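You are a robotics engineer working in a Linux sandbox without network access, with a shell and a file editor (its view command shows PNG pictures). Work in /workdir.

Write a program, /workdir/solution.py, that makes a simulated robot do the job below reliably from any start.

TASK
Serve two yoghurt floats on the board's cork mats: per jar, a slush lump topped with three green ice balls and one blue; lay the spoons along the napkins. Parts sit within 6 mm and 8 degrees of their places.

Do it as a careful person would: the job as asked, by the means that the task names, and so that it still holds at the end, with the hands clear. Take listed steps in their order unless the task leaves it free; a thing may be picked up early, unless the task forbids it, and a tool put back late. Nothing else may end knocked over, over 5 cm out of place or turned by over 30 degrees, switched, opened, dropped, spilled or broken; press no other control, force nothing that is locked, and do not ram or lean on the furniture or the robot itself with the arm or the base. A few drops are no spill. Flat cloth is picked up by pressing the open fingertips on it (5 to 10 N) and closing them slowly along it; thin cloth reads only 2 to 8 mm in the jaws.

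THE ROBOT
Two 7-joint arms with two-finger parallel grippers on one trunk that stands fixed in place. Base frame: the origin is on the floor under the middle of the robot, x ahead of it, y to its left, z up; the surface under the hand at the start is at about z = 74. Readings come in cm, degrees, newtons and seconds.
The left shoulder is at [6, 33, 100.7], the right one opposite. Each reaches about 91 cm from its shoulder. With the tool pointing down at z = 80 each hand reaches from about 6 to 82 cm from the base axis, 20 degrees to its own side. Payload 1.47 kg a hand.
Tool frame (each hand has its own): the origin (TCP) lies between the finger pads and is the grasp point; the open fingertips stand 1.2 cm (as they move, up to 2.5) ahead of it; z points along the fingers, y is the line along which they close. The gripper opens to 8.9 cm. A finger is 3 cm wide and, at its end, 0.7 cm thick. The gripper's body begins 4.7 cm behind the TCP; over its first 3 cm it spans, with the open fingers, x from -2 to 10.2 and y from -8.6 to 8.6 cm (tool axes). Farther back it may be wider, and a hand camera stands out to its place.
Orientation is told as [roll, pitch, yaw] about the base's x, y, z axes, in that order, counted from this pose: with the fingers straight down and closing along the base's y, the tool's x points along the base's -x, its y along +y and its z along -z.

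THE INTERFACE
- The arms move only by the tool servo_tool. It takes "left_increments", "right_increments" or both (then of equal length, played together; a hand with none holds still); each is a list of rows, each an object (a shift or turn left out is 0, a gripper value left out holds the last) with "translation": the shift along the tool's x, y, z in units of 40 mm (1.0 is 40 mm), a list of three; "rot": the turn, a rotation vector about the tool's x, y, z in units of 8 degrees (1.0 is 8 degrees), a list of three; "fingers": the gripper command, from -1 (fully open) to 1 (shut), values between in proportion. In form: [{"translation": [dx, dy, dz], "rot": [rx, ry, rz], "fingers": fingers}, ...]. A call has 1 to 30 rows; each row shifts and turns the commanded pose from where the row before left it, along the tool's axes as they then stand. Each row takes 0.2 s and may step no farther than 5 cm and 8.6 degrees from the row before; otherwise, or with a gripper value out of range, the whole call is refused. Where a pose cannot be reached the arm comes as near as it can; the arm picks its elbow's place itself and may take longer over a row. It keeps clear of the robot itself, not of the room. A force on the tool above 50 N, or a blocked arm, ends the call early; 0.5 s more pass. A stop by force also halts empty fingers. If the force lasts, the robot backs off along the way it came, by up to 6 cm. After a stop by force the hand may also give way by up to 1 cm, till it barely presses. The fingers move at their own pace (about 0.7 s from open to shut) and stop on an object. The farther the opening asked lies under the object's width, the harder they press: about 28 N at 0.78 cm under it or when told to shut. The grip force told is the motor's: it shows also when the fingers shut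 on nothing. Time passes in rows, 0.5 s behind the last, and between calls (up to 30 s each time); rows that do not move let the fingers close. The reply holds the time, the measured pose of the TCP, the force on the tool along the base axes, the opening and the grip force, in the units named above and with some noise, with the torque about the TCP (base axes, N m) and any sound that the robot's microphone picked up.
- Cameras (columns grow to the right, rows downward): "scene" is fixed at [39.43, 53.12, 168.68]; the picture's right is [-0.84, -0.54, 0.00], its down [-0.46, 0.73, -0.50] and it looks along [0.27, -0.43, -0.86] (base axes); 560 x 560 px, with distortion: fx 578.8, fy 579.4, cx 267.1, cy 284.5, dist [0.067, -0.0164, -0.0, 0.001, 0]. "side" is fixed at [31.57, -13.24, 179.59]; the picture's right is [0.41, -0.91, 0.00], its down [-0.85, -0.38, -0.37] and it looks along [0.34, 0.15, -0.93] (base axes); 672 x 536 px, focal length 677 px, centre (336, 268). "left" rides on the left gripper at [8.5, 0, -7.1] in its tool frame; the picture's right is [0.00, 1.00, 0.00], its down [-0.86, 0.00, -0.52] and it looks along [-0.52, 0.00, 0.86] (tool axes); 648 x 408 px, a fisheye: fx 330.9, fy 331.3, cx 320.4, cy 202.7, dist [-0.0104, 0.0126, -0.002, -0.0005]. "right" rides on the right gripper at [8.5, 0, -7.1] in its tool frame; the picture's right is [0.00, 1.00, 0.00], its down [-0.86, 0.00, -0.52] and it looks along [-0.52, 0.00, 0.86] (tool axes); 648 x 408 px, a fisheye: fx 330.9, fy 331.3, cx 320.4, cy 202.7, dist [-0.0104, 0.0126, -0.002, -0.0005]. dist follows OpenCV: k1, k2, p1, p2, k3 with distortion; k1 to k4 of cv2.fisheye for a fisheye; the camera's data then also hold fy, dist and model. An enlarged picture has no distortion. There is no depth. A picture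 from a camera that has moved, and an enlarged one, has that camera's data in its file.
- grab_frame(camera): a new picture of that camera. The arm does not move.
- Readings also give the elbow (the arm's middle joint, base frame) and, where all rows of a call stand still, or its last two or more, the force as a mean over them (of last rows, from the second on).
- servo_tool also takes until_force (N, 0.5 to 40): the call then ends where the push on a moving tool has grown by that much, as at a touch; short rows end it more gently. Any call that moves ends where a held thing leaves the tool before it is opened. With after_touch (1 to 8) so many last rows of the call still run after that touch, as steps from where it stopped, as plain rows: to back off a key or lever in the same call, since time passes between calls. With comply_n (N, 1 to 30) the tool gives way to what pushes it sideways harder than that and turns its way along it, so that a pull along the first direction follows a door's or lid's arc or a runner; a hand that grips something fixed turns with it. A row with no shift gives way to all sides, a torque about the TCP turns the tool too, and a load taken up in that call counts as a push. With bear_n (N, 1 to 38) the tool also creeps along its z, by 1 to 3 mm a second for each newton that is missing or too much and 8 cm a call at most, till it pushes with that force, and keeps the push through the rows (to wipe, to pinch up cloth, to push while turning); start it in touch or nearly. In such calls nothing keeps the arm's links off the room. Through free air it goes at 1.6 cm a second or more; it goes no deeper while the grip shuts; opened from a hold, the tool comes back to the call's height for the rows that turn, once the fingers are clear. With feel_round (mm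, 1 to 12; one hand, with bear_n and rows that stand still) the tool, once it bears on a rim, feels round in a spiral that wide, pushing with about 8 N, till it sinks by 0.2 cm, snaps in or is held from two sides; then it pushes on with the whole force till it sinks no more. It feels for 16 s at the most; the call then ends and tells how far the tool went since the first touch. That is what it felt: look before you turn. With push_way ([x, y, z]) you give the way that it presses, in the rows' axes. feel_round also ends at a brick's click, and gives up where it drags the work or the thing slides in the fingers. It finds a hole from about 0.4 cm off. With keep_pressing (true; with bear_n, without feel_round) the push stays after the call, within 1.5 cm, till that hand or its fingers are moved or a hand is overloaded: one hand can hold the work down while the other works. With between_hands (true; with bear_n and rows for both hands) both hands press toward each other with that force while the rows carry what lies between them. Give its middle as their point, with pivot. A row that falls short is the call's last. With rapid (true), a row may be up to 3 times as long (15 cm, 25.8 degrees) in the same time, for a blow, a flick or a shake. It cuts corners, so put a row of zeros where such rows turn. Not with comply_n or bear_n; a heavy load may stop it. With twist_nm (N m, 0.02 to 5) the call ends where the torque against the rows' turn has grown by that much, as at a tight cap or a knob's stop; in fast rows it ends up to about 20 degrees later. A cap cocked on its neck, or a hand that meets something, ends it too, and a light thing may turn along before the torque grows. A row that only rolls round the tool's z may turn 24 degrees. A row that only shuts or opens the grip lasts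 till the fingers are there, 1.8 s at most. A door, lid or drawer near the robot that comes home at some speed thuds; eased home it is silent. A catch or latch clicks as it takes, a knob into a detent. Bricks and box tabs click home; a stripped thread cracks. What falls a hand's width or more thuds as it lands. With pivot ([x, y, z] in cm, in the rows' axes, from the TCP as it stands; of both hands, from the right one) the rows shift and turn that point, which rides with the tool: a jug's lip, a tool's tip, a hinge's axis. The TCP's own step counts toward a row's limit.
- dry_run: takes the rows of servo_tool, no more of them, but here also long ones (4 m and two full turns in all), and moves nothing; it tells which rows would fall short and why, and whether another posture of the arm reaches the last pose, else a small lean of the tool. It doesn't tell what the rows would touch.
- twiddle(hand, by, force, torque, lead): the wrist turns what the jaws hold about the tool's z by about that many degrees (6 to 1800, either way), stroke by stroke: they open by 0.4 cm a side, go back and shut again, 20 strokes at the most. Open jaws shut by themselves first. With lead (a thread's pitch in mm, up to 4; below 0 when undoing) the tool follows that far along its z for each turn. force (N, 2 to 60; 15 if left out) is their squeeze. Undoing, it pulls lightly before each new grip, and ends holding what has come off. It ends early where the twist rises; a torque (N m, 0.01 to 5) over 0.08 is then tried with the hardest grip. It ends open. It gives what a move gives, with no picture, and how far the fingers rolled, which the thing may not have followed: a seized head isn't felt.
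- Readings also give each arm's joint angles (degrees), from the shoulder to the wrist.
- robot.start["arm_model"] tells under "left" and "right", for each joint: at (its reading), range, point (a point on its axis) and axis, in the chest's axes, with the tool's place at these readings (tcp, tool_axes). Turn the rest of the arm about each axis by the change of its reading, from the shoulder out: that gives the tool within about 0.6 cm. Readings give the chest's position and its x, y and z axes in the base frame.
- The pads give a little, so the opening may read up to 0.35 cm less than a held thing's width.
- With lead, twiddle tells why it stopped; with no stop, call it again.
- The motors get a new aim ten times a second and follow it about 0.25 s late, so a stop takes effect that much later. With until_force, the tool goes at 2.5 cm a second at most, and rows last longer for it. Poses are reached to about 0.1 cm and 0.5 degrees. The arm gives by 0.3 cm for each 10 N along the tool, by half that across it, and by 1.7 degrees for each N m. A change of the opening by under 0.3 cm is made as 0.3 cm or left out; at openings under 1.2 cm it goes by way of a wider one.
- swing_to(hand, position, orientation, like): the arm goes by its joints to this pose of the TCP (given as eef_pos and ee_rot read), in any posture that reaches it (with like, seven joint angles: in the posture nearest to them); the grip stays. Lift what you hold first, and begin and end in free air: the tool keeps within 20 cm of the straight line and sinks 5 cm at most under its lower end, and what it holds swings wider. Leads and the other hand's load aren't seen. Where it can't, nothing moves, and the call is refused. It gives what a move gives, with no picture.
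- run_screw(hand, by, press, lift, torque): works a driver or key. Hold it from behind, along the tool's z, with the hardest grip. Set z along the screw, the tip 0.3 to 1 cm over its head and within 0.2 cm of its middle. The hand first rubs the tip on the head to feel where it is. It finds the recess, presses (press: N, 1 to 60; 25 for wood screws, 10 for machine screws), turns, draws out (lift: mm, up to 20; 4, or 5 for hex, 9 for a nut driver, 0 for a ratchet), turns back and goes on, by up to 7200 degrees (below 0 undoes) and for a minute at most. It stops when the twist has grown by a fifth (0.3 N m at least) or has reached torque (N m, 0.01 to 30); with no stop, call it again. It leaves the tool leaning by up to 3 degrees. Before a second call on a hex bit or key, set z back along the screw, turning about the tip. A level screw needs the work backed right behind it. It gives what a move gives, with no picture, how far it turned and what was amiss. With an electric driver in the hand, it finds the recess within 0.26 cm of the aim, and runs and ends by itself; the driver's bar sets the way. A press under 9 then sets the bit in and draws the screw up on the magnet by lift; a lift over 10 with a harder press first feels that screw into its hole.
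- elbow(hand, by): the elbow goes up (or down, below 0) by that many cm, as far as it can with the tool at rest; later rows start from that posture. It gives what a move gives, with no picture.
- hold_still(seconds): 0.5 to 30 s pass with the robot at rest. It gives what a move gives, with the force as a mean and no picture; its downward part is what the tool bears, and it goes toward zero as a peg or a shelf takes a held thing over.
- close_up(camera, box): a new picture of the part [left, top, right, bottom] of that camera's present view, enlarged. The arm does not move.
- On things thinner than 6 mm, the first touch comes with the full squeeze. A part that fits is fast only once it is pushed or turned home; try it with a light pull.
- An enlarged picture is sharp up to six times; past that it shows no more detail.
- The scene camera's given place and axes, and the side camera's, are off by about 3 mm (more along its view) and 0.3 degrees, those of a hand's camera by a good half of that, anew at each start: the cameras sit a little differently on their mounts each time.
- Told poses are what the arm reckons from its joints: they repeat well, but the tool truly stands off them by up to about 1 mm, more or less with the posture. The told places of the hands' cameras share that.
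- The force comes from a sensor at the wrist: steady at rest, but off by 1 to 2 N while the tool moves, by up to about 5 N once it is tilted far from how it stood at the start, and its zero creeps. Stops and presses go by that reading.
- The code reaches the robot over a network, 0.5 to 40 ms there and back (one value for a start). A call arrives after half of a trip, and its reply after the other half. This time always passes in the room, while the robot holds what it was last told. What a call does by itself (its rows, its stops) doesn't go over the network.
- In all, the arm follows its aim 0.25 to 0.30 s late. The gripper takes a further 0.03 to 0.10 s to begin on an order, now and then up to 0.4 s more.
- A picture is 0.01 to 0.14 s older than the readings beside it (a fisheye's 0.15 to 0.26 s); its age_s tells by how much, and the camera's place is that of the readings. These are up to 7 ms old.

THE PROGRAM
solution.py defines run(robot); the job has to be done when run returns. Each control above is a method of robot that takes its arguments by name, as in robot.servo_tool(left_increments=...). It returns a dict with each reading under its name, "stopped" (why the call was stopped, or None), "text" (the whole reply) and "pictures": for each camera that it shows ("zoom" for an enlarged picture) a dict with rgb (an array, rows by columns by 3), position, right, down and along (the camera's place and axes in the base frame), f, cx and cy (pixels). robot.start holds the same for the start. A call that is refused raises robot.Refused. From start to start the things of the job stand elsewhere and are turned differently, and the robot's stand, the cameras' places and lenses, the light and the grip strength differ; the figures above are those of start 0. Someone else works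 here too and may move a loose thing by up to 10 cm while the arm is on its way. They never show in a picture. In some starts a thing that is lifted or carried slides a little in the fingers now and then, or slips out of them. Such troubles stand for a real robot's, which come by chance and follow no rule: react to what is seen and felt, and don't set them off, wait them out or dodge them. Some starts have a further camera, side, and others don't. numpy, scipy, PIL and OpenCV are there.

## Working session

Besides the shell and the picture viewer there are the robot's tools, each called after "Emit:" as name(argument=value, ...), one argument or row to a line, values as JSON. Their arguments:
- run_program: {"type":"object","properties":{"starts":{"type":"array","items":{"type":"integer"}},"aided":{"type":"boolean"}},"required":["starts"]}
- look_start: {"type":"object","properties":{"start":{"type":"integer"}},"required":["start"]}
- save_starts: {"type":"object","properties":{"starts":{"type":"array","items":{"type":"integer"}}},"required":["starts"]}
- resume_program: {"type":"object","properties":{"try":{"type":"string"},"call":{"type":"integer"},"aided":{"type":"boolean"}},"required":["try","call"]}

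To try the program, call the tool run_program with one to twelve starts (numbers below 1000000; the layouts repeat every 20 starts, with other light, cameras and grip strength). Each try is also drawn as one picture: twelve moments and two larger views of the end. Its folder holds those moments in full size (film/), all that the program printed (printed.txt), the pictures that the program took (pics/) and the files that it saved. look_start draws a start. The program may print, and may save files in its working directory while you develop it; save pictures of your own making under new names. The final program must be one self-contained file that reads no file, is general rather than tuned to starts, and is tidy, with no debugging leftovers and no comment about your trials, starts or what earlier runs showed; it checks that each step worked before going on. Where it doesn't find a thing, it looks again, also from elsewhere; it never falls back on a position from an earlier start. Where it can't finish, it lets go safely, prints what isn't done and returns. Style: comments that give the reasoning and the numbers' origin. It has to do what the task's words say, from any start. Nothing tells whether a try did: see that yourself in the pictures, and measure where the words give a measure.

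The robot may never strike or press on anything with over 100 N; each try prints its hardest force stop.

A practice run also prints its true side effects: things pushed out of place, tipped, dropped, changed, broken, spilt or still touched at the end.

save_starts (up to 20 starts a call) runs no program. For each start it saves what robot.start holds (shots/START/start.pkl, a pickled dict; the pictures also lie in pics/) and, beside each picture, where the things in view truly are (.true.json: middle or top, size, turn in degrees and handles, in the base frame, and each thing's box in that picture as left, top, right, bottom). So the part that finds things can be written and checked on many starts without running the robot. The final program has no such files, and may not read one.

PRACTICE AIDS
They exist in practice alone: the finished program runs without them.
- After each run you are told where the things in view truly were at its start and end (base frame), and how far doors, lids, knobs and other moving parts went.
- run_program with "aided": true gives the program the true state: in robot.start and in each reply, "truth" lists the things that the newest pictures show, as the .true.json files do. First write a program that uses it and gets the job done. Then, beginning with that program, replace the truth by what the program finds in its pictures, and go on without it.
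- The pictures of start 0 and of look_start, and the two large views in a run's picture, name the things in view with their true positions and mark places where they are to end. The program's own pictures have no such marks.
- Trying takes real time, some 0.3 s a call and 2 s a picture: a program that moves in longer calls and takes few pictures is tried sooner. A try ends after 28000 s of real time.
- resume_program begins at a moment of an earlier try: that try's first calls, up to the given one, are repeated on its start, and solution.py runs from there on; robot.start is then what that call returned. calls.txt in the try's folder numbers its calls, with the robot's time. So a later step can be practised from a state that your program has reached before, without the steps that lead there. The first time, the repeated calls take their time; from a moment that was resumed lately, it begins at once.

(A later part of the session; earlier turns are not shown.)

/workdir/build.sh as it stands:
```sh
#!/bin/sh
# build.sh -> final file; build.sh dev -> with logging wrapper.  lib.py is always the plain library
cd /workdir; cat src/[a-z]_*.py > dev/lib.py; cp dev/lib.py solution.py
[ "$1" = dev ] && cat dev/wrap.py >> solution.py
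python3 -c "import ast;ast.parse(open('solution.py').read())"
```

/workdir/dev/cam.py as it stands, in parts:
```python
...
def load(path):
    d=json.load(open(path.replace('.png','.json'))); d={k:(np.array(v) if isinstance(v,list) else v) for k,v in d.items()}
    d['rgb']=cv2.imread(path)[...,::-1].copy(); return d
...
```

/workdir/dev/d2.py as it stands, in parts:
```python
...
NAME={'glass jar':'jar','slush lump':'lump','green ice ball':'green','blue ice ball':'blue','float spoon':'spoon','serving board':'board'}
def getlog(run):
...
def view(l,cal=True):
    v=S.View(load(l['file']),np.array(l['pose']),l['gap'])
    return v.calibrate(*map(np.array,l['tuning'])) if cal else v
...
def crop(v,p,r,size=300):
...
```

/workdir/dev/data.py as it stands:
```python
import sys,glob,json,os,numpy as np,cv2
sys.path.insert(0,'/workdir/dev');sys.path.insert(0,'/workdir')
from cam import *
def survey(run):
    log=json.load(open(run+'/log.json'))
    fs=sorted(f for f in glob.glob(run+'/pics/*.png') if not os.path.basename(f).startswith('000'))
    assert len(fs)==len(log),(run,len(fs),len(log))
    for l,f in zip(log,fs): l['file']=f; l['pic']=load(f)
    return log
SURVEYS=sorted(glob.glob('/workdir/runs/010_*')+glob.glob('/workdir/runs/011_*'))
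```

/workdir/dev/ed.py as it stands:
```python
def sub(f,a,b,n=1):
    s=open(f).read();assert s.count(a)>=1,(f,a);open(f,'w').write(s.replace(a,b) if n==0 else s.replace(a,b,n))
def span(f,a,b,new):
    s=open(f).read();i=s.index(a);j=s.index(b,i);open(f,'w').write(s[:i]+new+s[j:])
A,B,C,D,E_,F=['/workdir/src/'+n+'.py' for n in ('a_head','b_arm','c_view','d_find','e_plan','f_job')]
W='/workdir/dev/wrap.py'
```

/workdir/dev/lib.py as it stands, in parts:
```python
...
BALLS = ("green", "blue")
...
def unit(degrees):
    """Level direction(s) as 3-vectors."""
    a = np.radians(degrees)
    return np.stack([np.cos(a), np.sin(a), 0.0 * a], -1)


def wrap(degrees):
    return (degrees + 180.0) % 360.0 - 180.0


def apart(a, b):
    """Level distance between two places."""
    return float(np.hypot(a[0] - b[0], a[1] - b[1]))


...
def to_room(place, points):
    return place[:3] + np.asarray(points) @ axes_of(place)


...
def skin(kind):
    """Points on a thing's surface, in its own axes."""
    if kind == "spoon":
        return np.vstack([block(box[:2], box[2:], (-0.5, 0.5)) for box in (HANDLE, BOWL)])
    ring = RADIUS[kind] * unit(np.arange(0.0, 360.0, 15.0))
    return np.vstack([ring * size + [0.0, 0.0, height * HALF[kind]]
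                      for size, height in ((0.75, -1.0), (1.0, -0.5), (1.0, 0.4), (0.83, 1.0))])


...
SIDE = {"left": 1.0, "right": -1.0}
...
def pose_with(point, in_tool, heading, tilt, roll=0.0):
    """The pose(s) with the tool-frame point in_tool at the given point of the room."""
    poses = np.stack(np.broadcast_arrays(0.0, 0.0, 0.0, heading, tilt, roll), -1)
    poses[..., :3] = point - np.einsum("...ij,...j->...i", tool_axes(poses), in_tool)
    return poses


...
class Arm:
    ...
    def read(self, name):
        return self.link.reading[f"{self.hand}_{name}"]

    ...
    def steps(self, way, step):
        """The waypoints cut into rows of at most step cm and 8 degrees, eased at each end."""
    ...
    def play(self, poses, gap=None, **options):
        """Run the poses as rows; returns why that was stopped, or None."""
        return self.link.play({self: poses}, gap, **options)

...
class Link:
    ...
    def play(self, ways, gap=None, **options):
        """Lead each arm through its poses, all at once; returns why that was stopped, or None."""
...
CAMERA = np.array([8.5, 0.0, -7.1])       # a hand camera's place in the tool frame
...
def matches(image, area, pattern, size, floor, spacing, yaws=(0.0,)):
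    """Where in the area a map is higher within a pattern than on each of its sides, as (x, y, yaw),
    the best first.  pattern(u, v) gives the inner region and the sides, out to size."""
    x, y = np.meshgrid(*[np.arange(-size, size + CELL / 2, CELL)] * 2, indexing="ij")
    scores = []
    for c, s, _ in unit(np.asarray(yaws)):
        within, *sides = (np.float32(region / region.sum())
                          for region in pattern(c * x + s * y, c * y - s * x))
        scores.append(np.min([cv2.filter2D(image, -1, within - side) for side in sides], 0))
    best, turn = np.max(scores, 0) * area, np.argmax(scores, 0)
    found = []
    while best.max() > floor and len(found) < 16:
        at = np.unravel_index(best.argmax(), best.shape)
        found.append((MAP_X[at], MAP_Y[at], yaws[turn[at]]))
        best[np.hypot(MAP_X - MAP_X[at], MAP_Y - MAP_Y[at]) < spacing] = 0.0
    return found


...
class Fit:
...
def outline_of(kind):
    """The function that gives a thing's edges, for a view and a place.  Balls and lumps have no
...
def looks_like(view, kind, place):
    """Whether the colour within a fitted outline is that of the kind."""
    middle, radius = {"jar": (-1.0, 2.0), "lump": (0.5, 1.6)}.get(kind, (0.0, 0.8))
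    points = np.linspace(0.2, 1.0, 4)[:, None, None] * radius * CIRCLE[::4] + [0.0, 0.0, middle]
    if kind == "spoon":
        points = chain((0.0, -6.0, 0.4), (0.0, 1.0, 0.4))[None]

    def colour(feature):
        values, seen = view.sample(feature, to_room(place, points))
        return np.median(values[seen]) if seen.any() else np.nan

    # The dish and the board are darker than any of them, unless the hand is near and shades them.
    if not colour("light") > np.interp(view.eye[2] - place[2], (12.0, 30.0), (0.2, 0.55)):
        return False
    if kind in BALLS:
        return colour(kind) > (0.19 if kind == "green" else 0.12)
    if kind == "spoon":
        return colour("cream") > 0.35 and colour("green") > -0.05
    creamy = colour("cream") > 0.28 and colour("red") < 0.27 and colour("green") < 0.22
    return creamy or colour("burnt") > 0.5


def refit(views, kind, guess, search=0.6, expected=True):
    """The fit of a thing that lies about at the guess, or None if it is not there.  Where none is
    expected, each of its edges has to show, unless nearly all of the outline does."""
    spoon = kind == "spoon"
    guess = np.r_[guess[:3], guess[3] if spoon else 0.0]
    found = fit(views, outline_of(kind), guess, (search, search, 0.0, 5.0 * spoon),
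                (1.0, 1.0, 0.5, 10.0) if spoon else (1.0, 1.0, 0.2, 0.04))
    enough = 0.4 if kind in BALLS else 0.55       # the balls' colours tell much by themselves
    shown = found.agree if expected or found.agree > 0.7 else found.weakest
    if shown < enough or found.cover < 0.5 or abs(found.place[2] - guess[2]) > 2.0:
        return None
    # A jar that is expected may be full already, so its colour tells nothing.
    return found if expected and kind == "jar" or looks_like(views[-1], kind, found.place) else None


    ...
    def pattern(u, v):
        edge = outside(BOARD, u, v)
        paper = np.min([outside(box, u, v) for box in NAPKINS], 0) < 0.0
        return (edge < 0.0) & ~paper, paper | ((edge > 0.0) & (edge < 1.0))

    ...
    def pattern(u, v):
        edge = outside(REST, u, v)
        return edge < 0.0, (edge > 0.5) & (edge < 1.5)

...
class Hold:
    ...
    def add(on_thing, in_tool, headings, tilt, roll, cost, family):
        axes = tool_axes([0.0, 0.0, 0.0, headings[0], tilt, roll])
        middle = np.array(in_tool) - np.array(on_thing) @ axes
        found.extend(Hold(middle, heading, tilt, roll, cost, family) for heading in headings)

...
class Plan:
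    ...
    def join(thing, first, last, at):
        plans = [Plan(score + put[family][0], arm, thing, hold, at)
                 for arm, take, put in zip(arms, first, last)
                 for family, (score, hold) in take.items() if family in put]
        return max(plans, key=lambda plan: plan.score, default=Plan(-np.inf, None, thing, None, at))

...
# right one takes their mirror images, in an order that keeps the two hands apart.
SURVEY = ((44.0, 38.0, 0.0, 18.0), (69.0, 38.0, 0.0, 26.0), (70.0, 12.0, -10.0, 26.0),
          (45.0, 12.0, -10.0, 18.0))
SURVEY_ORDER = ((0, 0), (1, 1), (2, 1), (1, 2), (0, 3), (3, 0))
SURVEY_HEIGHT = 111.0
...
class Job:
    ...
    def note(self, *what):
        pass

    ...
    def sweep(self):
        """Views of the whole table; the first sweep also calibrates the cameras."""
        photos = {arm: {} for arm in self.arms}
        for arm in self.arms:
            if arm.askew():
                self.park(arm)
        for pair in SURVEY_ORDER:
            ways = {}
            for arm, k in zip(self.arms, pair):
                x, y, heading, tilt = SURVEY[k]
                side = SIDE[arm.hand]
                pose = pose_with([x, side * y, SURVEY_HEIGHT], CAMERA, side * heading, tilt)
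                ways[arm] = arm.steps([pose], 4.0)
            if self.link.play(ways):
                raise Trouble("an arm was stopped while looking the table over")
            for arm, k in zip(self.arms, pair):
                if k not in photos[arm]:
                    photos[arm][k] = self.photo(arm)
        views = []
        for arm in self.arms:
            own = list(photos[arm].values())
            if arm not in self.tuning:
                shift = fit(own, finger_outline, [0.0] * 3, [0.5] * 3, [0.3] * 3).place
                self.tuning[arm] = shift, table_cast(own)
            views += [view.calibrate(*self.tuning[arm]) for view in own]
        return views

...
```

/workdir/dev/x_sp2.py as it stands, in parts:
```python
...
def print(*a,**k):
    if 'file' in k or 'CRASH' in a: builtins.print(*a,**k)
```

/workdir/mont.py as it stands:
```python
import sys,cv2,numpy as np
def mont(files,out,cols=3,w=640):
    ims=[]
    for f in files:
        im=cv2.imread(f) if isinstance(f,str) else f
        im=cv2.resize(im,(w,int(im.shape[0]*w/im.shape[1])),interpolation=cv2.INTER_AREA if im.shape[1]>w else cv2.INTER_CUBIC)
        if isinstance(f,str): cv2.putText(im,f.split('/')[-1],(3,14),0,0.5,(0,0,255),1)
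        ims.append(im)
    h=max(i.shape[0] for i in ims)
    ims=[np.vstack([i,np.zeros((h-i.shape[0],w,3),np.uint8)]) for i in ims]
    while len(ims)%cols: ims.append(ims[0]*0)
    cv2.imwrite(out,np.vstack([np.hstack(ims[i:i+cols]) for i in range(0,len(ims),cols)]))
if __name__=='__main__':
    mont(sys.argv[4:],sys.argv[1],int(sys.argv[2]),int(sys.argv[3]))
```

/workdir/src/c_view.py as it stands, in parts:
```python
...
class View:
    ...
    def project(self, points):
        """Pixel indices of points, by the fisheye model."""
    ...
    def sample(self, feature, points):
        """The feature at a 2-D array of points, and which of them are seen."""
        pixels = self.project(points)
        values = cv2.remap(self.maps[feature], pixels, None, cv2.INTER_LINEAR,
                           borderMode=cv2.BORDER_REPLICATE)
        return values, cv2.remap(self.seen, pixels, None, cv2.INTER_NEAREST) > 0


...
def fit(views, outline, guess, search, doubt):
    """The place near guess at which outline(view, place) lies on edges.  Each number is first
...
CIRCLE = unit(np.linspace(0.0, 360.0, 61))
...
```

View /workdir/runs/060_start1077/film.png

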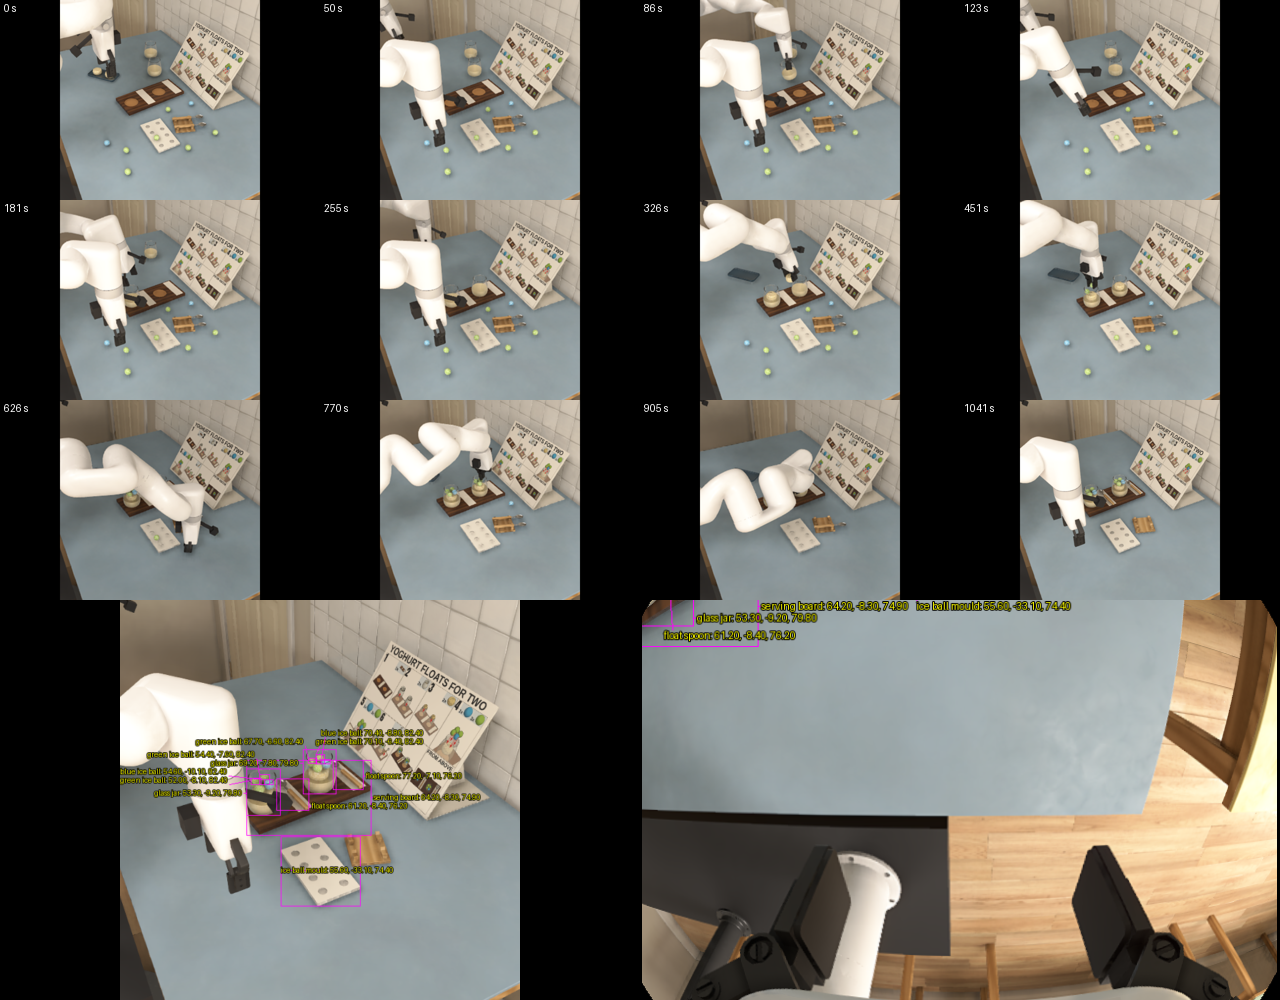

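```bash
cd /workdir/dev; cat > tr.py <<'EOF'
"""tr.py NNN : for each trouble, the plan before it and which things truly moved"""
from d2 import *
import re
for run in sorted(glob.glob(f'/workdir/runs/{sys.argv[1]}_*')):
    if not os.path.exists(run+'/log.json'): continue
    log=json.load(open(run+'/log.json'));plan=None;lines=open(run+'/notes.txt').read().splitlines()
    for n,line in enumerate(lines):
        if ' plan ' in line: plan=line
        if line.startswith('TROUBLE'):
            k=next((int(re.match(r'\[(\d+)',x)[1]) for x in lines[n:] if x.startswith('[')),len(log))
            m=plan and re.search(r'plan (\w+).*?\[ *(\S+) +(\S+)',plan)
            near=[]
            if m:
                p=np.array([float(m[2]),float(m[3])]);T={tuple(t['centre']):t for l in log[k:k+8] for t in l['truth'] or [] if NAME.get(t['name'])==m[1]}
                near=[(t['centre'],t['tilt']) for t in sorted(T.values(),key=lambda t:S.apart(t['centre'],p))[:2]]
            print(run[-4:],k,line[8:60],'|',m and (m[1],m[2],m[3]),near)
EOF
python3 tr.py 060; python3 tr.py 046
```

```text
1077 11 the jar slid down in the fingers | ('jar', '76.21', '11.51') [([76.8, 11.7, 78.6], 0), ([83.3, 30.5, 78.6], 0)]
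1119 20 the lump is not in the fingers | ('lump', '58.39', '29.01') [([58.0, 28.9, 75.7], 0), ([57.1, 36.9, 75.7], 0)]
1130 10 the jar is not where it was | ('jar', '64.87', '30.94') [([74.1, 30.9, 78.6], 0), ([72.3, 15.6, 78.6], 0)]
t951 79 the spoon is not in the fingers | ('spoon', '80.73', '-5.41') [([79.0, -0.6, 74.5], 180), ([69.2, 20.4, 76.2], 0)]
t972 15 the jar is not where it was | ('jar', '76.68', '8.4') [([79.0, -0.7, 78.6], 0), ([57.1, 20.2, 79.8], 0)]
t972 41 the green is not where it was | ('green', '35.59', '-13.84') [([35.6, -13.9, 75.2], 0), ([45.1, 2.3, 75.2], 0)]
t721 10 the jar is not where it was | ('jar', '70.2', '34.47') [([75.1, 29.6, 78.6], 0), ([72.3, 20.5, 78.6], 0)]
t847 10 the jar is not where it was | ('jar', '72.3', '11.25') [([71.5, 17.8, 78.6], 0), ([75.1, 45.6, 78.6], 0)]
t889 41 the green is not where it was | ('green', '31.08', '-21.44') [([31.0, -21.4, 75.2], 0), ([44.7, -18.5, 75.2], 0)]
t937 49 the blue does not show between the fingers | ('blue', '33.9', '-27.86') [([34.0, -27.9, 75.2], 3), ([78.9, -22.1, 75.2], 0)]
```

```bash
cd /workdir/dev; python3 - <<'EOF'
from d2 import *
log=getlog('060_start972');l=log[40];v=view(l);g=np.array([35.59,-13.84,75.2,0]);print(l['by'],np.round(l['pose']))
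f=S.fit([v],S.outline_of('green'),g,(.6,.6,0,0),(1,1,.2,.04));print(f,S.looks_like(v,'green',f.place))
pts=S.to_room(f.place,np.linspace(.2,1,4)[:,None,None]*.8*S.CIRCLE[::4])
print({k:np.median(v.sample(k,pts)[0]) for k in ('light','green','burnt')},np.median(cv2.remap(v.rgb,v.project(pts),None,1).reshape(-1,3),0))
im,draw=crop(v,g,3,408);draw(S.outline_of('green')(v,f.place));cv2.imwrite('/tmp/a.png',np.hstack([cv2.imread(l['file']),im]))
EOF
grep -n -E "plan green|took" ../runs/060_start972/notes.txt | sed -n 5,9p | cut -c1-120
```

```text
['look', 'look_past_jars', 'take', 'take'] [ 36. -14.  90. -60.   0.  -0.]
Fit(place=array([ 35.6 , -13.85,  75.2 ,  -0.  ]), agree=np.float64(0.75), weakest=np.float64(0.75), cover=np.float64(1.0)) False
{'light': np.float32(1.5854979), 'green': np.float32(0.16927934), 'burnt': np.float32(1.0)} [250.78 254.23 207.22]
51:[40 t328] plan green ball in jar 1 left [ 35.59 -13.84  75.2   -0.02] None 300.0 0.0 -0.0
63:[53 t386] plan green ball in jar 1 left [ 35.54 -13.86  75.2   -0.01] None 300.0 0.0 -0.0
64:[55 t401] took [ 35.63 -13.85  75.2    0.01] [-0.02  0.    1.65] 2.28 0.6
74:[58 t447] plan green ball in jar 1 left [38.62  9.03 75.2  -0.01] None 330.0 0.0 -0.0
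75:[60 t462] took [38.69  9.1  75.2  -0.  ] [0.03 0.   1.77] 2.31 0.4
```

View /tmp/a.png

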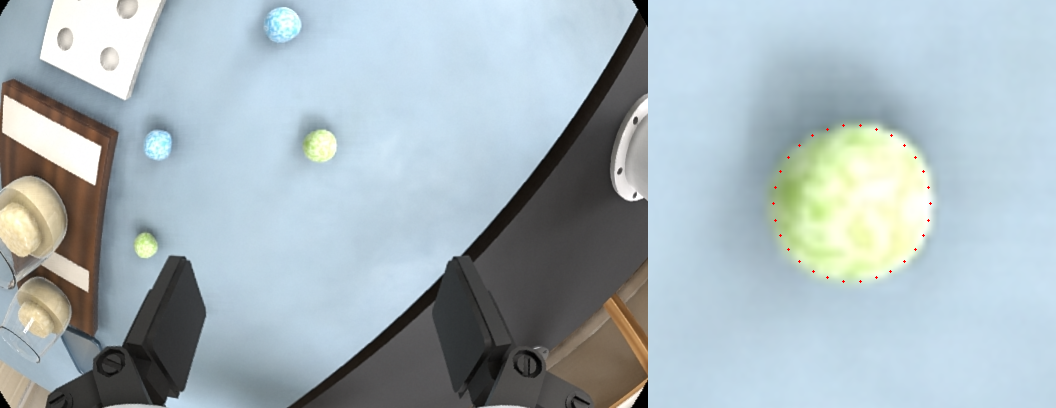

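```bash
cd /workdir && python3 - <<'EOF'
import sys;sys.path.insert(0,'dev')
from ed import *
span(D,'    if kind in BALLS:\n        return colour(kind)','    if kind == "spoon":\n        return colour("cream")','''    burnt = colour("burnt") > 0.5             # right under a lamp, little is left of any colour
    if kind in BALLS:
        return colour(kind) > (0.08 if burnt else 0.19 if kind == "green" else 0.12)
''')
span(D,'    creamy = colour','\n\ndef refit','''    return burnt or colour("cream") > 0.28 and colour("red") < 0.27 and colour("green") < 0.22
''')
span(C,'    scores = []\n    for c, s, _ in','    found = []\n    while best.max()','''    best, turn = np.zeros(image.shape), np.zeros(image.shape)
    for yaw in yaws:
        c, s, _ = unit(yaw)
        within, *sides = (np.float32(region / region.sum())
                          for region in pattern(c * x + s * y, c * y - s * x))
        score = area * np.min([cv2.filter2D(image, -1, within - side) for side in sides], 0)
        best, turn = np.maximum(score, best), np.where(score > best, yaw, turn)
''')
sub(C,'yaws[turn[at]]','turn[at]')
span(F,'        for pair in SURVEY_ORDER:','            if self.link.play(ways):','''        # When looking again has not helped, the cameras go to other places and face other ways.
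        stations = SURVEY + bool(self.room.blur) * self.room.chance.uniform(
            (-8.0, 0.0, -15.0, 0.0), (0.0, 6.0, 15.0, 0.0), SURVEY.shape)
        for pair in SURVEY_ORDER:
            ways = {}
            for arm, k in zip(self.arms, pair):
                x, y, heading, tilt = stations[k]
                side = SIDE[arm.hand]
                pose = pose_with([x, side * y, SURVEY_HEIGHT], CAMERA, side * heading, tilt)
                ways[arm] = arm.steps([pose], 4.0)
''')
span(F,'SURVEY = ((','SURVEY_ORDER =','''SURVEY = np.array([(44.0, 38.0, 0.0, 18.0), (69.0, 38.0, 0.0, 26.0), (70.0, 12.0, -10.0, 26.0),
                   (45.0, 12.0, -10.0, 18.0)])
''')
open('dev/strip.py','w').write('''import re,sys
s=open('/workdir/dev/lib.py').read()
s=s.replace("    def note(self, *what):\\n        pass\\n\\n","")
s=''.join(l for l in s.splitlines(True) if not re.match(r"\\s*(self\\.note\\(|\\w+\\.last = )",l))
open('/workdir/solution.py','w').write(s)
''')
open('build.sh','w').write('''#!/bin/sh
# build.sh -> final file; build.sh dev -> with logging wrapper; build.sh lib -> library with notes
cd /workdir; cat src/[a-z]_*.py > dev/lib.py; cp dev/lib.py solution.py
[ "$1" = dev ] && cat dev/wrap.py >> solution.py
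[ -z "$1" ] && python3 dev/strip.py
python3 -c "import ast;ast.parse(open('solution.py').read())"
''')
EOF
./build.sh; grep -n "note\|\.last\b" solution.py; awk 'length>100{print FILENAME": "FNR": "length": "$0}' solution.py; wc solution.py; python3 -m pyflakes solution.py 2>&1 | head; cd dev; python3 m1.py | tail -4
python3 - <<'EOF'
import ast,re
s=open('/workdir/solution.py').read();t=ast.parse(s)
names=set()
for n in ast.walk(t):
    if isinstance(n,(ast.FunctionDef,ast.ClassDef)): names.add(n.name)
for n in t.body:
    if isinstance(n,ast.Assign):
        for x in ast.walk(n.targets[0]):
            if isinstance(x,ast.Name): names.add(x.id)
print([n for n in names if len(re.findall(r'\b'+n+r'\b',s))<2])
for f in ast.walk(t):
    if isinstance(f,ast.FunctionDef):
        st={x.id for x in ast.walk(f) if isinstance(x,ast.Name) and isinstance(x.ctx,ast.Store)}|{a.arg for a in f.args.args}
        ld={x.id for x in ast.walk(f) if isinstance(x,ast.Name) and isinstance(x.ctx,ast.Load)}
        if st-ld-{'_','self'}: print(f.name,st-ld-{'_','self'})
EOF
```

```text
solution.py: 559: 102:             totals = sum(np.interp(trials @ lever, offsets, row) for lever, row in zip(levers, votes))
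solution.py: 605: 101:     points = (middle + (radius - rounding) * outward / np.linalg.norm(outward, axis=1, keepdims=True)
solution.py: 784: 103:         found = matches(image, area, lambda u, v: (on(u, v), inner(u, v), outer(u, v)), 4.25, 0.1, 2.0)
solution.py: 793: 105:         found = matches(top_view(views, "tan", z), area, handle, 4.75, 0.04, 2.5, np.arange(0, 180, 6.0))
solution.py: 824: 103:             return [Edge(silhouette(view, place[:3], 2.5, 1.33, LUMP_EDGES, axis), "light", 0.1, 0.07)]
solution.py: 838: 102:         fits += itertools.starmap(fit_at, itertools.product((35.0, 45.0, 57.0, 68.0, 90.0), HEADINGS))
solution.py: 913: 102:     for x, y, turn in matches(image, area, pattern, 8.0, 0.5, 5.0, yaw + np.arange(-42, 43, 6.0))[:3]:
solution.py: 966: 101:     about 0.2 cm, however little force the motor tells, so they are held by opening, not by force."""
solution.py: 1205: 101:     points = np.array(list(itertools.product(np.arange(32.0, 70.0, 3.0), np.arange(-24.0, 25.0, 3.0),
solution.py: 1273: 106:         free = (length > 0.12) & (distances(points, axis) < max(AT_WALL, apart(thing.place, axis)) + 0.03)
solution.py: 1289: 106:     for turn, tilt, roll in itertools.product(np.arange(-135.0, 136.0, 15.0), np.arange(-16.0, 33.0, 8.0),
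solution.py: 1293: 110:                                    [0.7 * np.sign(roll)] if roll else ys, [0.0] if rolls else (0.0, 0.5, 1.0))
solution.py: 1306: 101:     normal = np.where(flat[:, None], -tool_axes(pose_with(0.0, UP, heading, tilt, roll))[..., 2], UP)
solution.py: 1329: 103:             best = part[np.argmax(5.0 * np.minimum(spare, 0.45) - cost[part] - 99.0 * (spare <= 0.15))]
solution.py: 1385: 107:         middle = np.minimum(shifted(straight, aside * across), [999.0, 999.0, leaving, 999.0, tilt, 999.0])
solution.py: 1393: 101:                      middle[0] - min(24.0, first[0], last[0]) + 0.1)      # nearer is the robot's own
solution.py: 1439: 102:     jars = [Slot(f"jar {n}", "jar", (u, 0.0, HALF["jar"] - MAT_DEPTH)) for n, u in enumerate(MATS, 1)]
solution.py: 1543: 107:                           if all(apart(place, thing.place) > 1.5 for thing in room.things if thing.served)]
solution.py: 1564: 102:         poses = np.array([pose_with(point + [0.0, 0.0, height + higher], CAMERA, heading + turn, tilt)
solution.py: 1761: 103:         view = self.overlook(arm, jar.place[:3], ABOVE["jar"], self.put_pose(slot.goal(room.board))[3])
solution.py: 1788: 102:             plans = [plan_move(room, self.arms, [spoon], spot) for spot in itertools.islice(spots, 4)]
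solution.py: 1836: 101:         rim = fit([view], outline_of("jar"), jar.place, (1.0, 1.0, 0.0, 0.0), (2.0, 2.0, 0.02, 0.04))
solution.py: 1884: 114:             seen = self.look_into(arm, jar_slot, arm.aim[3] + turn * np.sign(arm.bearing(jar.place) - arm.aim[3]))
solution.py: 1896: 102:             misfit = [[(after(blue, thing.place) - after(blue_goal, slot.goal(room.board).place)) ** 2
solution.py: 1927: 105:                 sightings += self.look_into(arm, jar_slot, arm.bearing(jar.place) + turn).get("lump", [])
  2079  13126 102325 solution.py
python3.13: No module named pyflakes
find_rest 0.4s 286
[49.33  8.81 75.72 -0.47] ['jar', 'jar', 'lump', 'lump', 'green', 'green', 'green', 'green', 'green', 'green', 'blue', 'blue', 'spoon', 'spoon'] 286
286
286
[]
outline_of {'u0'}
upside_down {'u0'}
jar {'view'}
spoon {'u0', 'view'}
board {'view'}
rest {'view'}
card {'view'}
```

```bash
cd /workdir && ls && cat build.sh && wc -l src/* solution.py && awk 'length>100 {print FILENAME": "FNR": "length}' src/*
```

```text
build.sh
dev
m.png
m2.png
m_scene0.png
m_scene1.png
mont.py
notes.txt
pics
rect1.py
runs
shots
solution.py
src
src_016
src_026
src_037
src_044
src_049
start0
t1.py
#!/bin/sh
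# build.sh -> final file; build.sh dev -> with logging wrapper; build.sh lib -> library with notes
cd /workdir; cat src/[a-z]_*.py > dev/lib.py; cp dev/lib.py solution.py
[ "$1" = dev ] && cat dev/wrap.py >> solution.py
[ -z "$1" ] && python3 dev/strip.py
python3 -c "import ast;ast.parse(open('solution.py').read())"
   144 src/a_head.py
   231 src/b_arm.py
   264 src/c_view.py
   317 src/d_find.py
   444 src/e_plan.py
   698 src/f_job.py
  2079 solution.py
  4177 total
src/c_view.py: 184: 102
src/c_view.py: 230: 101
src/d_find.py: 145: 103
src/d_find.py: 154: 105
src/d_find.py: 185: 103
src/d_find.py: 199: 102
src/d_find.py: 276: 102
src/e_plan.py: 12: 101
src/e_plan.py: 251: 101
src/e_plan.py: 319: 106
src/e_plan.py: 335: 106
src/e_plan.py: 339: 110
src/e_plan.py: 352: 101
src/e_plan.py: 375: 103
src/e_plan.py: 431: 107
src/e_plan.py: 439: 101
src/f_job.py: 41: 102
src/f_job.py: 148: 107
src/f_job.py: 169: 102
src/f_job.py: 367: 103
src/f_job.py: 386: 184
src/f_job.py: 397: 102
src/f_job.py: 446: 101
src/f_job.py: 496: 114
src/f_job.py: 508: 102
src/f_job.py: 514: 304
src/f_job.py: 541: 105
src/f_job.py: 545: 122
src/f_job.py: 629: 134
```

```bash
cd /workdir && cat src/a_head.py src/b_arm.py
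```

```text
"""Serve two yoghurt floats as the instruction card on the table shows them.

Order: jars onto the cork mats, a slush lump into each, four ice balls onto each lump, spoons
onto the napkins.  Everything is found with the two hand cameras.  Lengths are in cm, angles in
degrees, forces in N; a place is [x, y, z, yaw] of a thing's middle in the base frame.
"""
import contextlib
import itertools
from dataclasses import dataclass

import cv2
import numpy as np
from scipy import ndimage, optimize
from scipy.spatial.transform import Rotation

# ---------------------------------------------------------------------------------------------
# The things, with their sizes as measured in rectified pictures.

TABLE = 74.0                  # height of the table top
UP = np.array([0.0, 0.0, 1.0])
HEADINGS = np.arange(0.0, 360.0, 15.0)
BALLS = ("green", "blue")
KINDS = ("jar", "lump", *BALLS, "spoon")
RADIUS = {"jar": 4.05, "lump": 2.48, "green": 1.2, "blue": 1.2, "spoon": 7.1}
HALF = {"jar": 4.6, "lump": 1.3, "green": 1.2, "blue": 1.2, "spoon": 0.5}    # half the height
RIM, MOUTH = 3.2, 3.08        # radius of a jar's rim: its middle and its inside
LUMP_EDGES = (0.35, 0.9)      # radii of a lump's edges, round its flat underside and its top
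LUMP_IN_JAR = 0.1             # a lump's middle rests this far above its jar's middle
# A spoon's own axes: u across it, v toward its bowl.  Boxes are (u0, u1, v0, v1).
HANDLE = (-0.52, 0.52, -7.1, 1.65)
BOWL = (-1.25, 1.25, 3.5, 6.9)
MID_HANDLE = (HANDLE[2] + HANDLE[3]) / 2
GRIPS = MID_HANDLE + np.array([-2.6, -1.3, 0.0, 1.3, 2.6])    # the v at which it may be held
# The spoons' rest has their axes; its place is the top of its foot.  A handle lies in two forks.
REST = (-4.5, 4.5, -4.3, 4.3)
FORKS = [(u - 1.2, u + 1.2, v - 0.5, v + 0.5) for u in (-2.6, 2.6) for v in (-3.5, 3.05)]
REST_TOP, SADDLE, FORK_TOP = TABLE + 0.8, TABLE + 1.6, TABLE + 2.2
LOW_TOP = TABLE + 0.9         # the top of the dish and of the mould
# The board's own axes: u along it toward the napkin at its end, v across; its place is its top.
BOARD = (-16.0, 16.0, -7.0, 7.0)
BOARD_TOP = TABLE + 1.7
MATS, MAT_RADIUS, MAT_DEPTH = (-11.0, 5.0), 3.45, 0.5
NAPKINS = [(u - 2.0, u + 2.0, -6.4, 6.4) for u in (-3.0, 13.0)]
# The card's plan view shows the balls in a square round the jar's axis, blue toward +u and -v.
# Given are each ball's direction from the axis, and where it waits till the last one is in.
TOPPING = (("green", 135.0, 135.0), ("green", 45.0, 51.0), ("green", 225.0, 219.0),
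           ("blue", -45.0, -45.0))
TOPPING_RADIUS = 1.73         # four 2.4 cm balls that all but touch
AT_WALL = 2.05                # a ball this far from the jar's axis lies against the glass
# The card stands on a foot 42 wide and leans back; its place is the middle of that foot, with
# u pointing behind it.
CARD_HALF, CARD_HEIGHT, CARD_LEAN = 21.0, 26.0, 28.0


class Trouble(Exception):
    """A step went otherwise than planned: the hands are cleared and the table is looked over."""


class OutOfReach(Trouble):
    """A move fell short, with the arm stretched out or a joint at its end."""


@dataclass(eq=False)
class Thing:
    kind: str
    place: np.ndarray
    served: bool = False
    tilt: float = 0.0         # if it has fallen badly; a lump's yaw is then the way its top faces

    def beside(self, points):
        """Level distance of points from the thing."""
        u, v, z = np.moveaxis(to_own(self.place, points), -1, 0)
        if self.kind == "spoon":
            return np.minimum(outside(HANDLE, u, v), outside(BOWL, u, v))
        if self.kind == "jar":    # it narrows from its belly to its rim
            return np.hypot(u, v) - np.interp(z, (-0.6, HALF["jar"]), (RADIUS["jar"], RIM + 0.15))
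        return np.hypot(u, v) - RADIUS[self.kind]


def unit(degrees):
    """Level direction(s) as 3-vectors."""
    a = np.radians(degrees)
    return np.stack([np.cos(a), np.sin(a), 0.0 * a], -1)


def wrap(degrees):
    return (degrees + 180.0) % 360.0 - 180.0


def apart(a, b):
    """Level distance between two places."""
    return float(np.hypot(a[0] - b[0], a[1] - b[1]))


def direction(start, points):
    """Level direction from a place to the point(s)."""
    d = np.asarray(points)[..., :2] - start[:2]
    return np.degrees(np.arctan2(d[..., 1], d[..., 0]))


def axes_of(place):
    return np.array([unit(place[3]), unit(place[3] + 90.0), [0.0, 0.0, 1.0]])


def to_room(place, points):
    return place[:3] + np.asarray(points) @ axes_of(place)


def to_own(place, points):
    return (np.asarray(points) - place[:3]) @ axes_of(place).T


def outside(box, u, v):
    """Distance of (u, v) from a box, below zero within it."""
    du, dv = np.maximum(box[0] - u, u - box[1]), np.maximum(box[2] - v, v - box[3])
    return corner(du, dv)


def over_box(place, box, points):
    """The same for points of the room and a box in the own axes of a place."""
    own = to_own(place, points)
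    return outside(box, own[..., 0], own[..., 1])


def corner(a, b):
    """Signed distance from a corner, given the signed distances from its two faces."""
    return np.hypot(np.maximum(a, 0.0), np.maximum(b, 0.0)) + np.minimum(np.maximum(a, b), 0.0)


def block(xs, ys, zs, step=0.8):
    """Points along the twelve edges of a box."""
    lines = [np.linspace(a, b, 2 + int(abs(b - a) / step)) for a, b in (xs, ys, zs)]
    points = np.array(list(itertools.product(*lines)))
    on_face = (points == points.min(0)) | (points == points.max(0))
    return points[on_face.sum(1) >= 2]


def skin(kind):
    """Points on a thing's surface, in its own axes."""
    if kind == "spoon":
        return np.vstack([block(box[:2], box[2:], (-0.5, 0.5)) for box in (HANDLE, BOWL)])
    ring = RADIUS[kind] * unit(np.arange(0.0, 360.0, 15.0))
    return np.vstack([ring * size + [0.0, 0.0, height * HALF[kind]]
                      for size, height in ((0.75, -1.0), (1.0, -0.5), (1.0, 0.4), (0.83, 1.0))])


# ---------------------------------------------------------------------------------------------
# Arms.  A pose is [x, y, z, heading, tilt, roll]: the heading is the way the hand's camera
# stands out from the tool, the tilt swings the fingers toward that heading about their closing
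# line (which so stays level), and the roll tips the closing line.

HANDS = ("left", "right")
SIDE = {"left": 1.0, "right": -1.0}
OPEN = 8.9                    # widest opening of the jaws
PAD = 1.55                    # half the width of a finger pad
TRAVEL = 90.0                 # TCP height at which the hand and a held lump clear a served jar


def tool_axes(pose):
    """The tool's x, y, z axes as matrix columns, for one pose or an array of poses."""
    pose = np.asarray(pose, float)
    angles = np.stack([pose[..., 5], -pose[..., 4], pose[..., 3]], -1).reshape(-1, 3)
    turned = Rotation.from_euler("xyz", angles, degrees=True).as_matrix()
    return turned.reshape(pose.shape[:-1] + (3, 3)) * [1.0, -1.0, -1.0]


def pose_with(point, in_tool, heading, tilt, roll=0.0):
    """The pose(s) with the tool-frame point in_tool at the given point of the room."""
    poses = np.stack(np.broadcast_arrays(0.0, 0.0, 0.0, heading, tilt, roll), -1)
    poses[..., :3] = point - np.einsum("...ij,...j->...i", tool_axes(poses), in_tool)
    return poses


def carried(poses, cloud):
    """Where a cloud of tool-frame points is at each of the poses."""
    return poses[:, None, :3] + np.einsum("nij,pj->npi", tool_axes(poses), cloud)


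def shifted(pose, by):
    return pose + np.r_[by, 0.0, 0.0, 0.0]


def raised(pose, z=TRAVEL):
    return shifted(pose, [0.0, 0.0, max(z - pose[2], 0.0)])


def drawn_back(pose, by):
    return shifted(pose, -by * tool_axes(pose)[:, 2])


def tip(gap):
    """How far the fingertips stand ahead of the TCP: they swing on 5.5 cm links, from 1.2 cm
    when fully open to 2.5 cm when nearly shut."""
    return np.sqrt(5.5 ** 2 - (gap / 2 - 0.9) ** 2) - 3.0


def gripper(gap):
    """The gripper's convex parts as clouds of tool-frame points, from the fingertips back."""
    g, t = gap / 2, tip(gap)
    knee = np.array([0.0, np.interp(gap, (1.0, 7.7), (5.6, 8.3)),
                     -np.interp(gap, (1.0, 5.0, 7.7), (4.0, 5.0, 6.2))])
    link = block((-0.7, 0.7), (g + 1.0, g + 3.0), (t - 5.5, t - 6.5))
    finger = [block((-PAD, PAD), (g, g + 0.7), (t, t - 3.8)),
              block((-0.75, 0.75), (g + 0.7, g + 1.35), (t - 0.85, t - 4.2)),
              block((-1.4, 1.4), (g, g + 1.7), (t - 3.6, t - 5.4)),
              np.vstack([link, knee + block((-0.7, 0.7), (-0.8, 0.0), (0.0, -1.0))])]
    body = [block((-2.3, 2.3), (-5.2, 5.2), (-4.7, -9.0), 1.6),
            block((-5.6, 3.7), (-4.3, 4.3), (-8.3, -15.5), 2.5),
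            block((7.5, 11.1), (-1.6, 1.6), (-6.6, -9.9), 1.2)]       # the camera
    return finger + [part * [1.0, -1.0, 1.0] for part in finger] + body


class Arm:
    """One arm: what it can reach, and moves between poses."""

    def __init__(self, link, hand):
        self.link, self.hand = link, hand
        model = link.robot.start["arm_model"][hand]
        joints = np.array(model["point"]) + link.reading["chest position"]
        self.shoulder = joints[0]
        upper, fore = (np.linalg.norm(joints[a] - joints[b]) for a, b in ((3, 0), (4, 3)))
        self.span = upper + fore
        # The wrist's middle lies behind the TCP and off the tool's axis, to any side.
        along = np.array(model["tool_axes"][2])
        wrist = np.array(model["tcp"]) - model["point"][4]
        self.wrist_back = wrist @ along
        self.wrist_side = np.linalg.norm(wrist - self.wrist_back * along)
        self.home = np.array([32.0, SIDE[hand] * 48.0, 100.0, 0.0, 0.0, 0.0])
        self.aim = None
        self.sync()

    def bearing(self, point):
        """Direction from the shoulder to the point(s): the heading with the last joint midway."""
        return direction(self.shoulder, point)

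    def read(self, name):
        return self.link.reading[f"{self.hand}_{name}"]

    @property
    def gap(self):
        return self.read("finger_gap")

    def measured(self):
        """The pose as read, its heading counted through as the last joint stands."""
        roll, pitch, yaw = self.read("ee_rot")
        place = np.array(self.read("eef_pos"))
        if self.aim is None:
            near = self.bearing(place) + SIDE[self.hand] * self.read("joint angles")[6]
        else:
            near = self.aim[3]
        return np.r_[place, near + wrap(yaw + 180.0 - near), pitch, -roll]

    def sync(self):
        """Go on from the measured pose, so that small offsets never add up."""
        self.aim = self.measured()

    def slack(self, poses):
        """Reach to spare (cm) at each pose; below zero it is out of the arm's range."""
        poses = np.asarray(poses)
        along = tool_axes(poses)[..., 2]
        flange = poses[..., :3] - self.wrist_back * along
        d = flange - self.shoulder
        axial = (d * along).sum(-1)
        radial = np.linalg.norm(d - axial[..., None] * along, axis=-1)
        stretch = np.hypot(axial, radial - self.wrist_side)
        # The last joint ends at 175 degrees; 25 are kept for the elbow's own swing.
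        twist = 150.0 - np.abs(poses[..., 3] - self.bearing(flange))
        # Near the shoulder the elbow folds up and the first joint would have to whip round.
        folded = np.minimum(stretch - 22.0, np.hypot(d[..., 0], d[..., 1]) - 17.0)
        return np.minimum(np.minimum(self.span - 0.8 - stretch, folded), twist / 5.0)

    def rows(self, poses, gap=None):
        """Servo rows that lead through the poses, each in the axes of the one before."""
        rows, last = [], self.aim
        for pose in poses:
            axes = tool_axes(last)
            turn = Rotation.from_matrix(axes.T @ tool_axes(pose)).as_rotvec(degrees=True)
            rows.append({"translation": (axes.T @ (pose[:3] - last[:3]) / 4.0).tolist(),
                         "rot": (turn / 8.0).tolist()})
            last = pose
        if gap is not None:
            rows[0]["fingers"] = float(np.clip(1.0 - 2.0 * gap / OPEN, -1.0, 1.0))
        return rows

    def steps(self, way, step):
        """The waypoints cut into rows of at most step cm and 8 degrees, eased at each end."""
        poses, last = [], self.aim
        for goal in way:
            d = goal - last
            length = max(np.linalg.norm(d[:3]) / step, np.abs(d[3:]).sum() / 8.0)
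            if length > 1e-3:
                count = np.arange(1.0, np.ceil(length) + 3)
                speed = np.minimum(np.minimum(count, count[::-1]) / 3.0, 1.0)
                poses += [last + d * s for s in np.cumsum(speed) / speed.sum()]
            last = goal
        return poses or [last]

    def play(self, poses, gap=None, **options):
        """Run the poses as rows; returns why that was stopped, or None."""
        return self.link.play({self: poses}, gap, **options)

    def move(self, *way, step=4.0, gap=None):
        return self.play(self.steps(way, step), gap)

    def rise(self, z):
        """Go straight up to that height, as nearly as the joints allow."""
        for _ in range(12):
            with contextlib.suppress(OutOfReach):
                self.move(raised(self.aim, z), step=2.0)
                return

    def askew(self):
        """Whether the elbow has wandered so far round that the first joint may meet its end, or
        the wrist has flipped, which costs 15 cm of reach."""
        angles = self.read("joint angles")
        return not -20.0 < angles[2] < 80.0 or abs(angles[4]) > 90.0 or angles[5] < 0.0

    def swing_home(self):
        """Go home by the joints, which brings the elbow back up over the line to the hand."""
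        if self.aim[2] < TRAVEL + 4.0:            # on its way, the tool may sink by 5 cm
            raise Trouble(f"the {self.hand} hand is too low to swing home")
        self.link.reading = self.link.robot.swing_to(
            hand=self.hand, position=self.home[:3].tolist(), orientation=[0.0, 0.0, 180.0],
            like=[-45.0, -37.0, 14.0, 143.0, 8.0, 73.0, -38.0])
        self.aim = None
        self.sync()

    def feel(self, goal, force, step):
        """Move in a line until the push grows by force; returns True if something was met."""
        count = max(1, int(np.ceil(np.linalg.norm(goal[:3] - self.aim[:3]) / step)))
        poses = np.linspace(self.aim, goal, count + 1)[1:]
        return self.play(list(poses), until_force=force) is not None

    def grip(self, gap):
        """Set the opening; the still rows behind it cover the gripper's late start."""
        self.play([self.aim] * 3, gap)

    def settle(self):
        """Let the arm come to rest: it follows 0.3 s late and pictures are up to 0.3 s old."""
        self.link.reading = self.link.robot.hold_still(seconds=0.5)
        self.sync()

    def trim(self, pose):
        """Come to rest at the pose more exactly than one move does, which misses by 0.1 cm."""
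        self.settle()
        for _ in range(3):
            if apart(self.aim, pose) > 0.04:
                self.play([pose])
                self.settle()


class Link:
    """The robot's controls, with the newest readings."""

    def __init__(self, robot):
        self.robot, self.reading = robot, robot.start

    def play(self, ways, gap=None, **options):
        """Lead each arm through its poses, all at once; returns why that was stopped, or None."""
        count = max(len(way) for way in ways.values())
        for first in range(0, count, 30):
            parts = {arm: (way + way[-1:] * count)[first:min(first + 30, count)]
                     for arm, way in ways.items()}
            rows = {f"{arm.hand}_increments": arm.rows(part, gap) for arm, part in parts.items()}
            self.reading = self.robot.servo_tool(**rows, **options)
            stopped, short = self.reading["stopped"], "out of reach" in self.reading["text"]
            for arm, part in parts.items():
                arm.aim = part[-1]
                if stopped or short:
                    arm.sync()
            if stopped:
                return stopped
            if short:
                raise OutOfReach("an arm fell short of its aim")
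        return None
```

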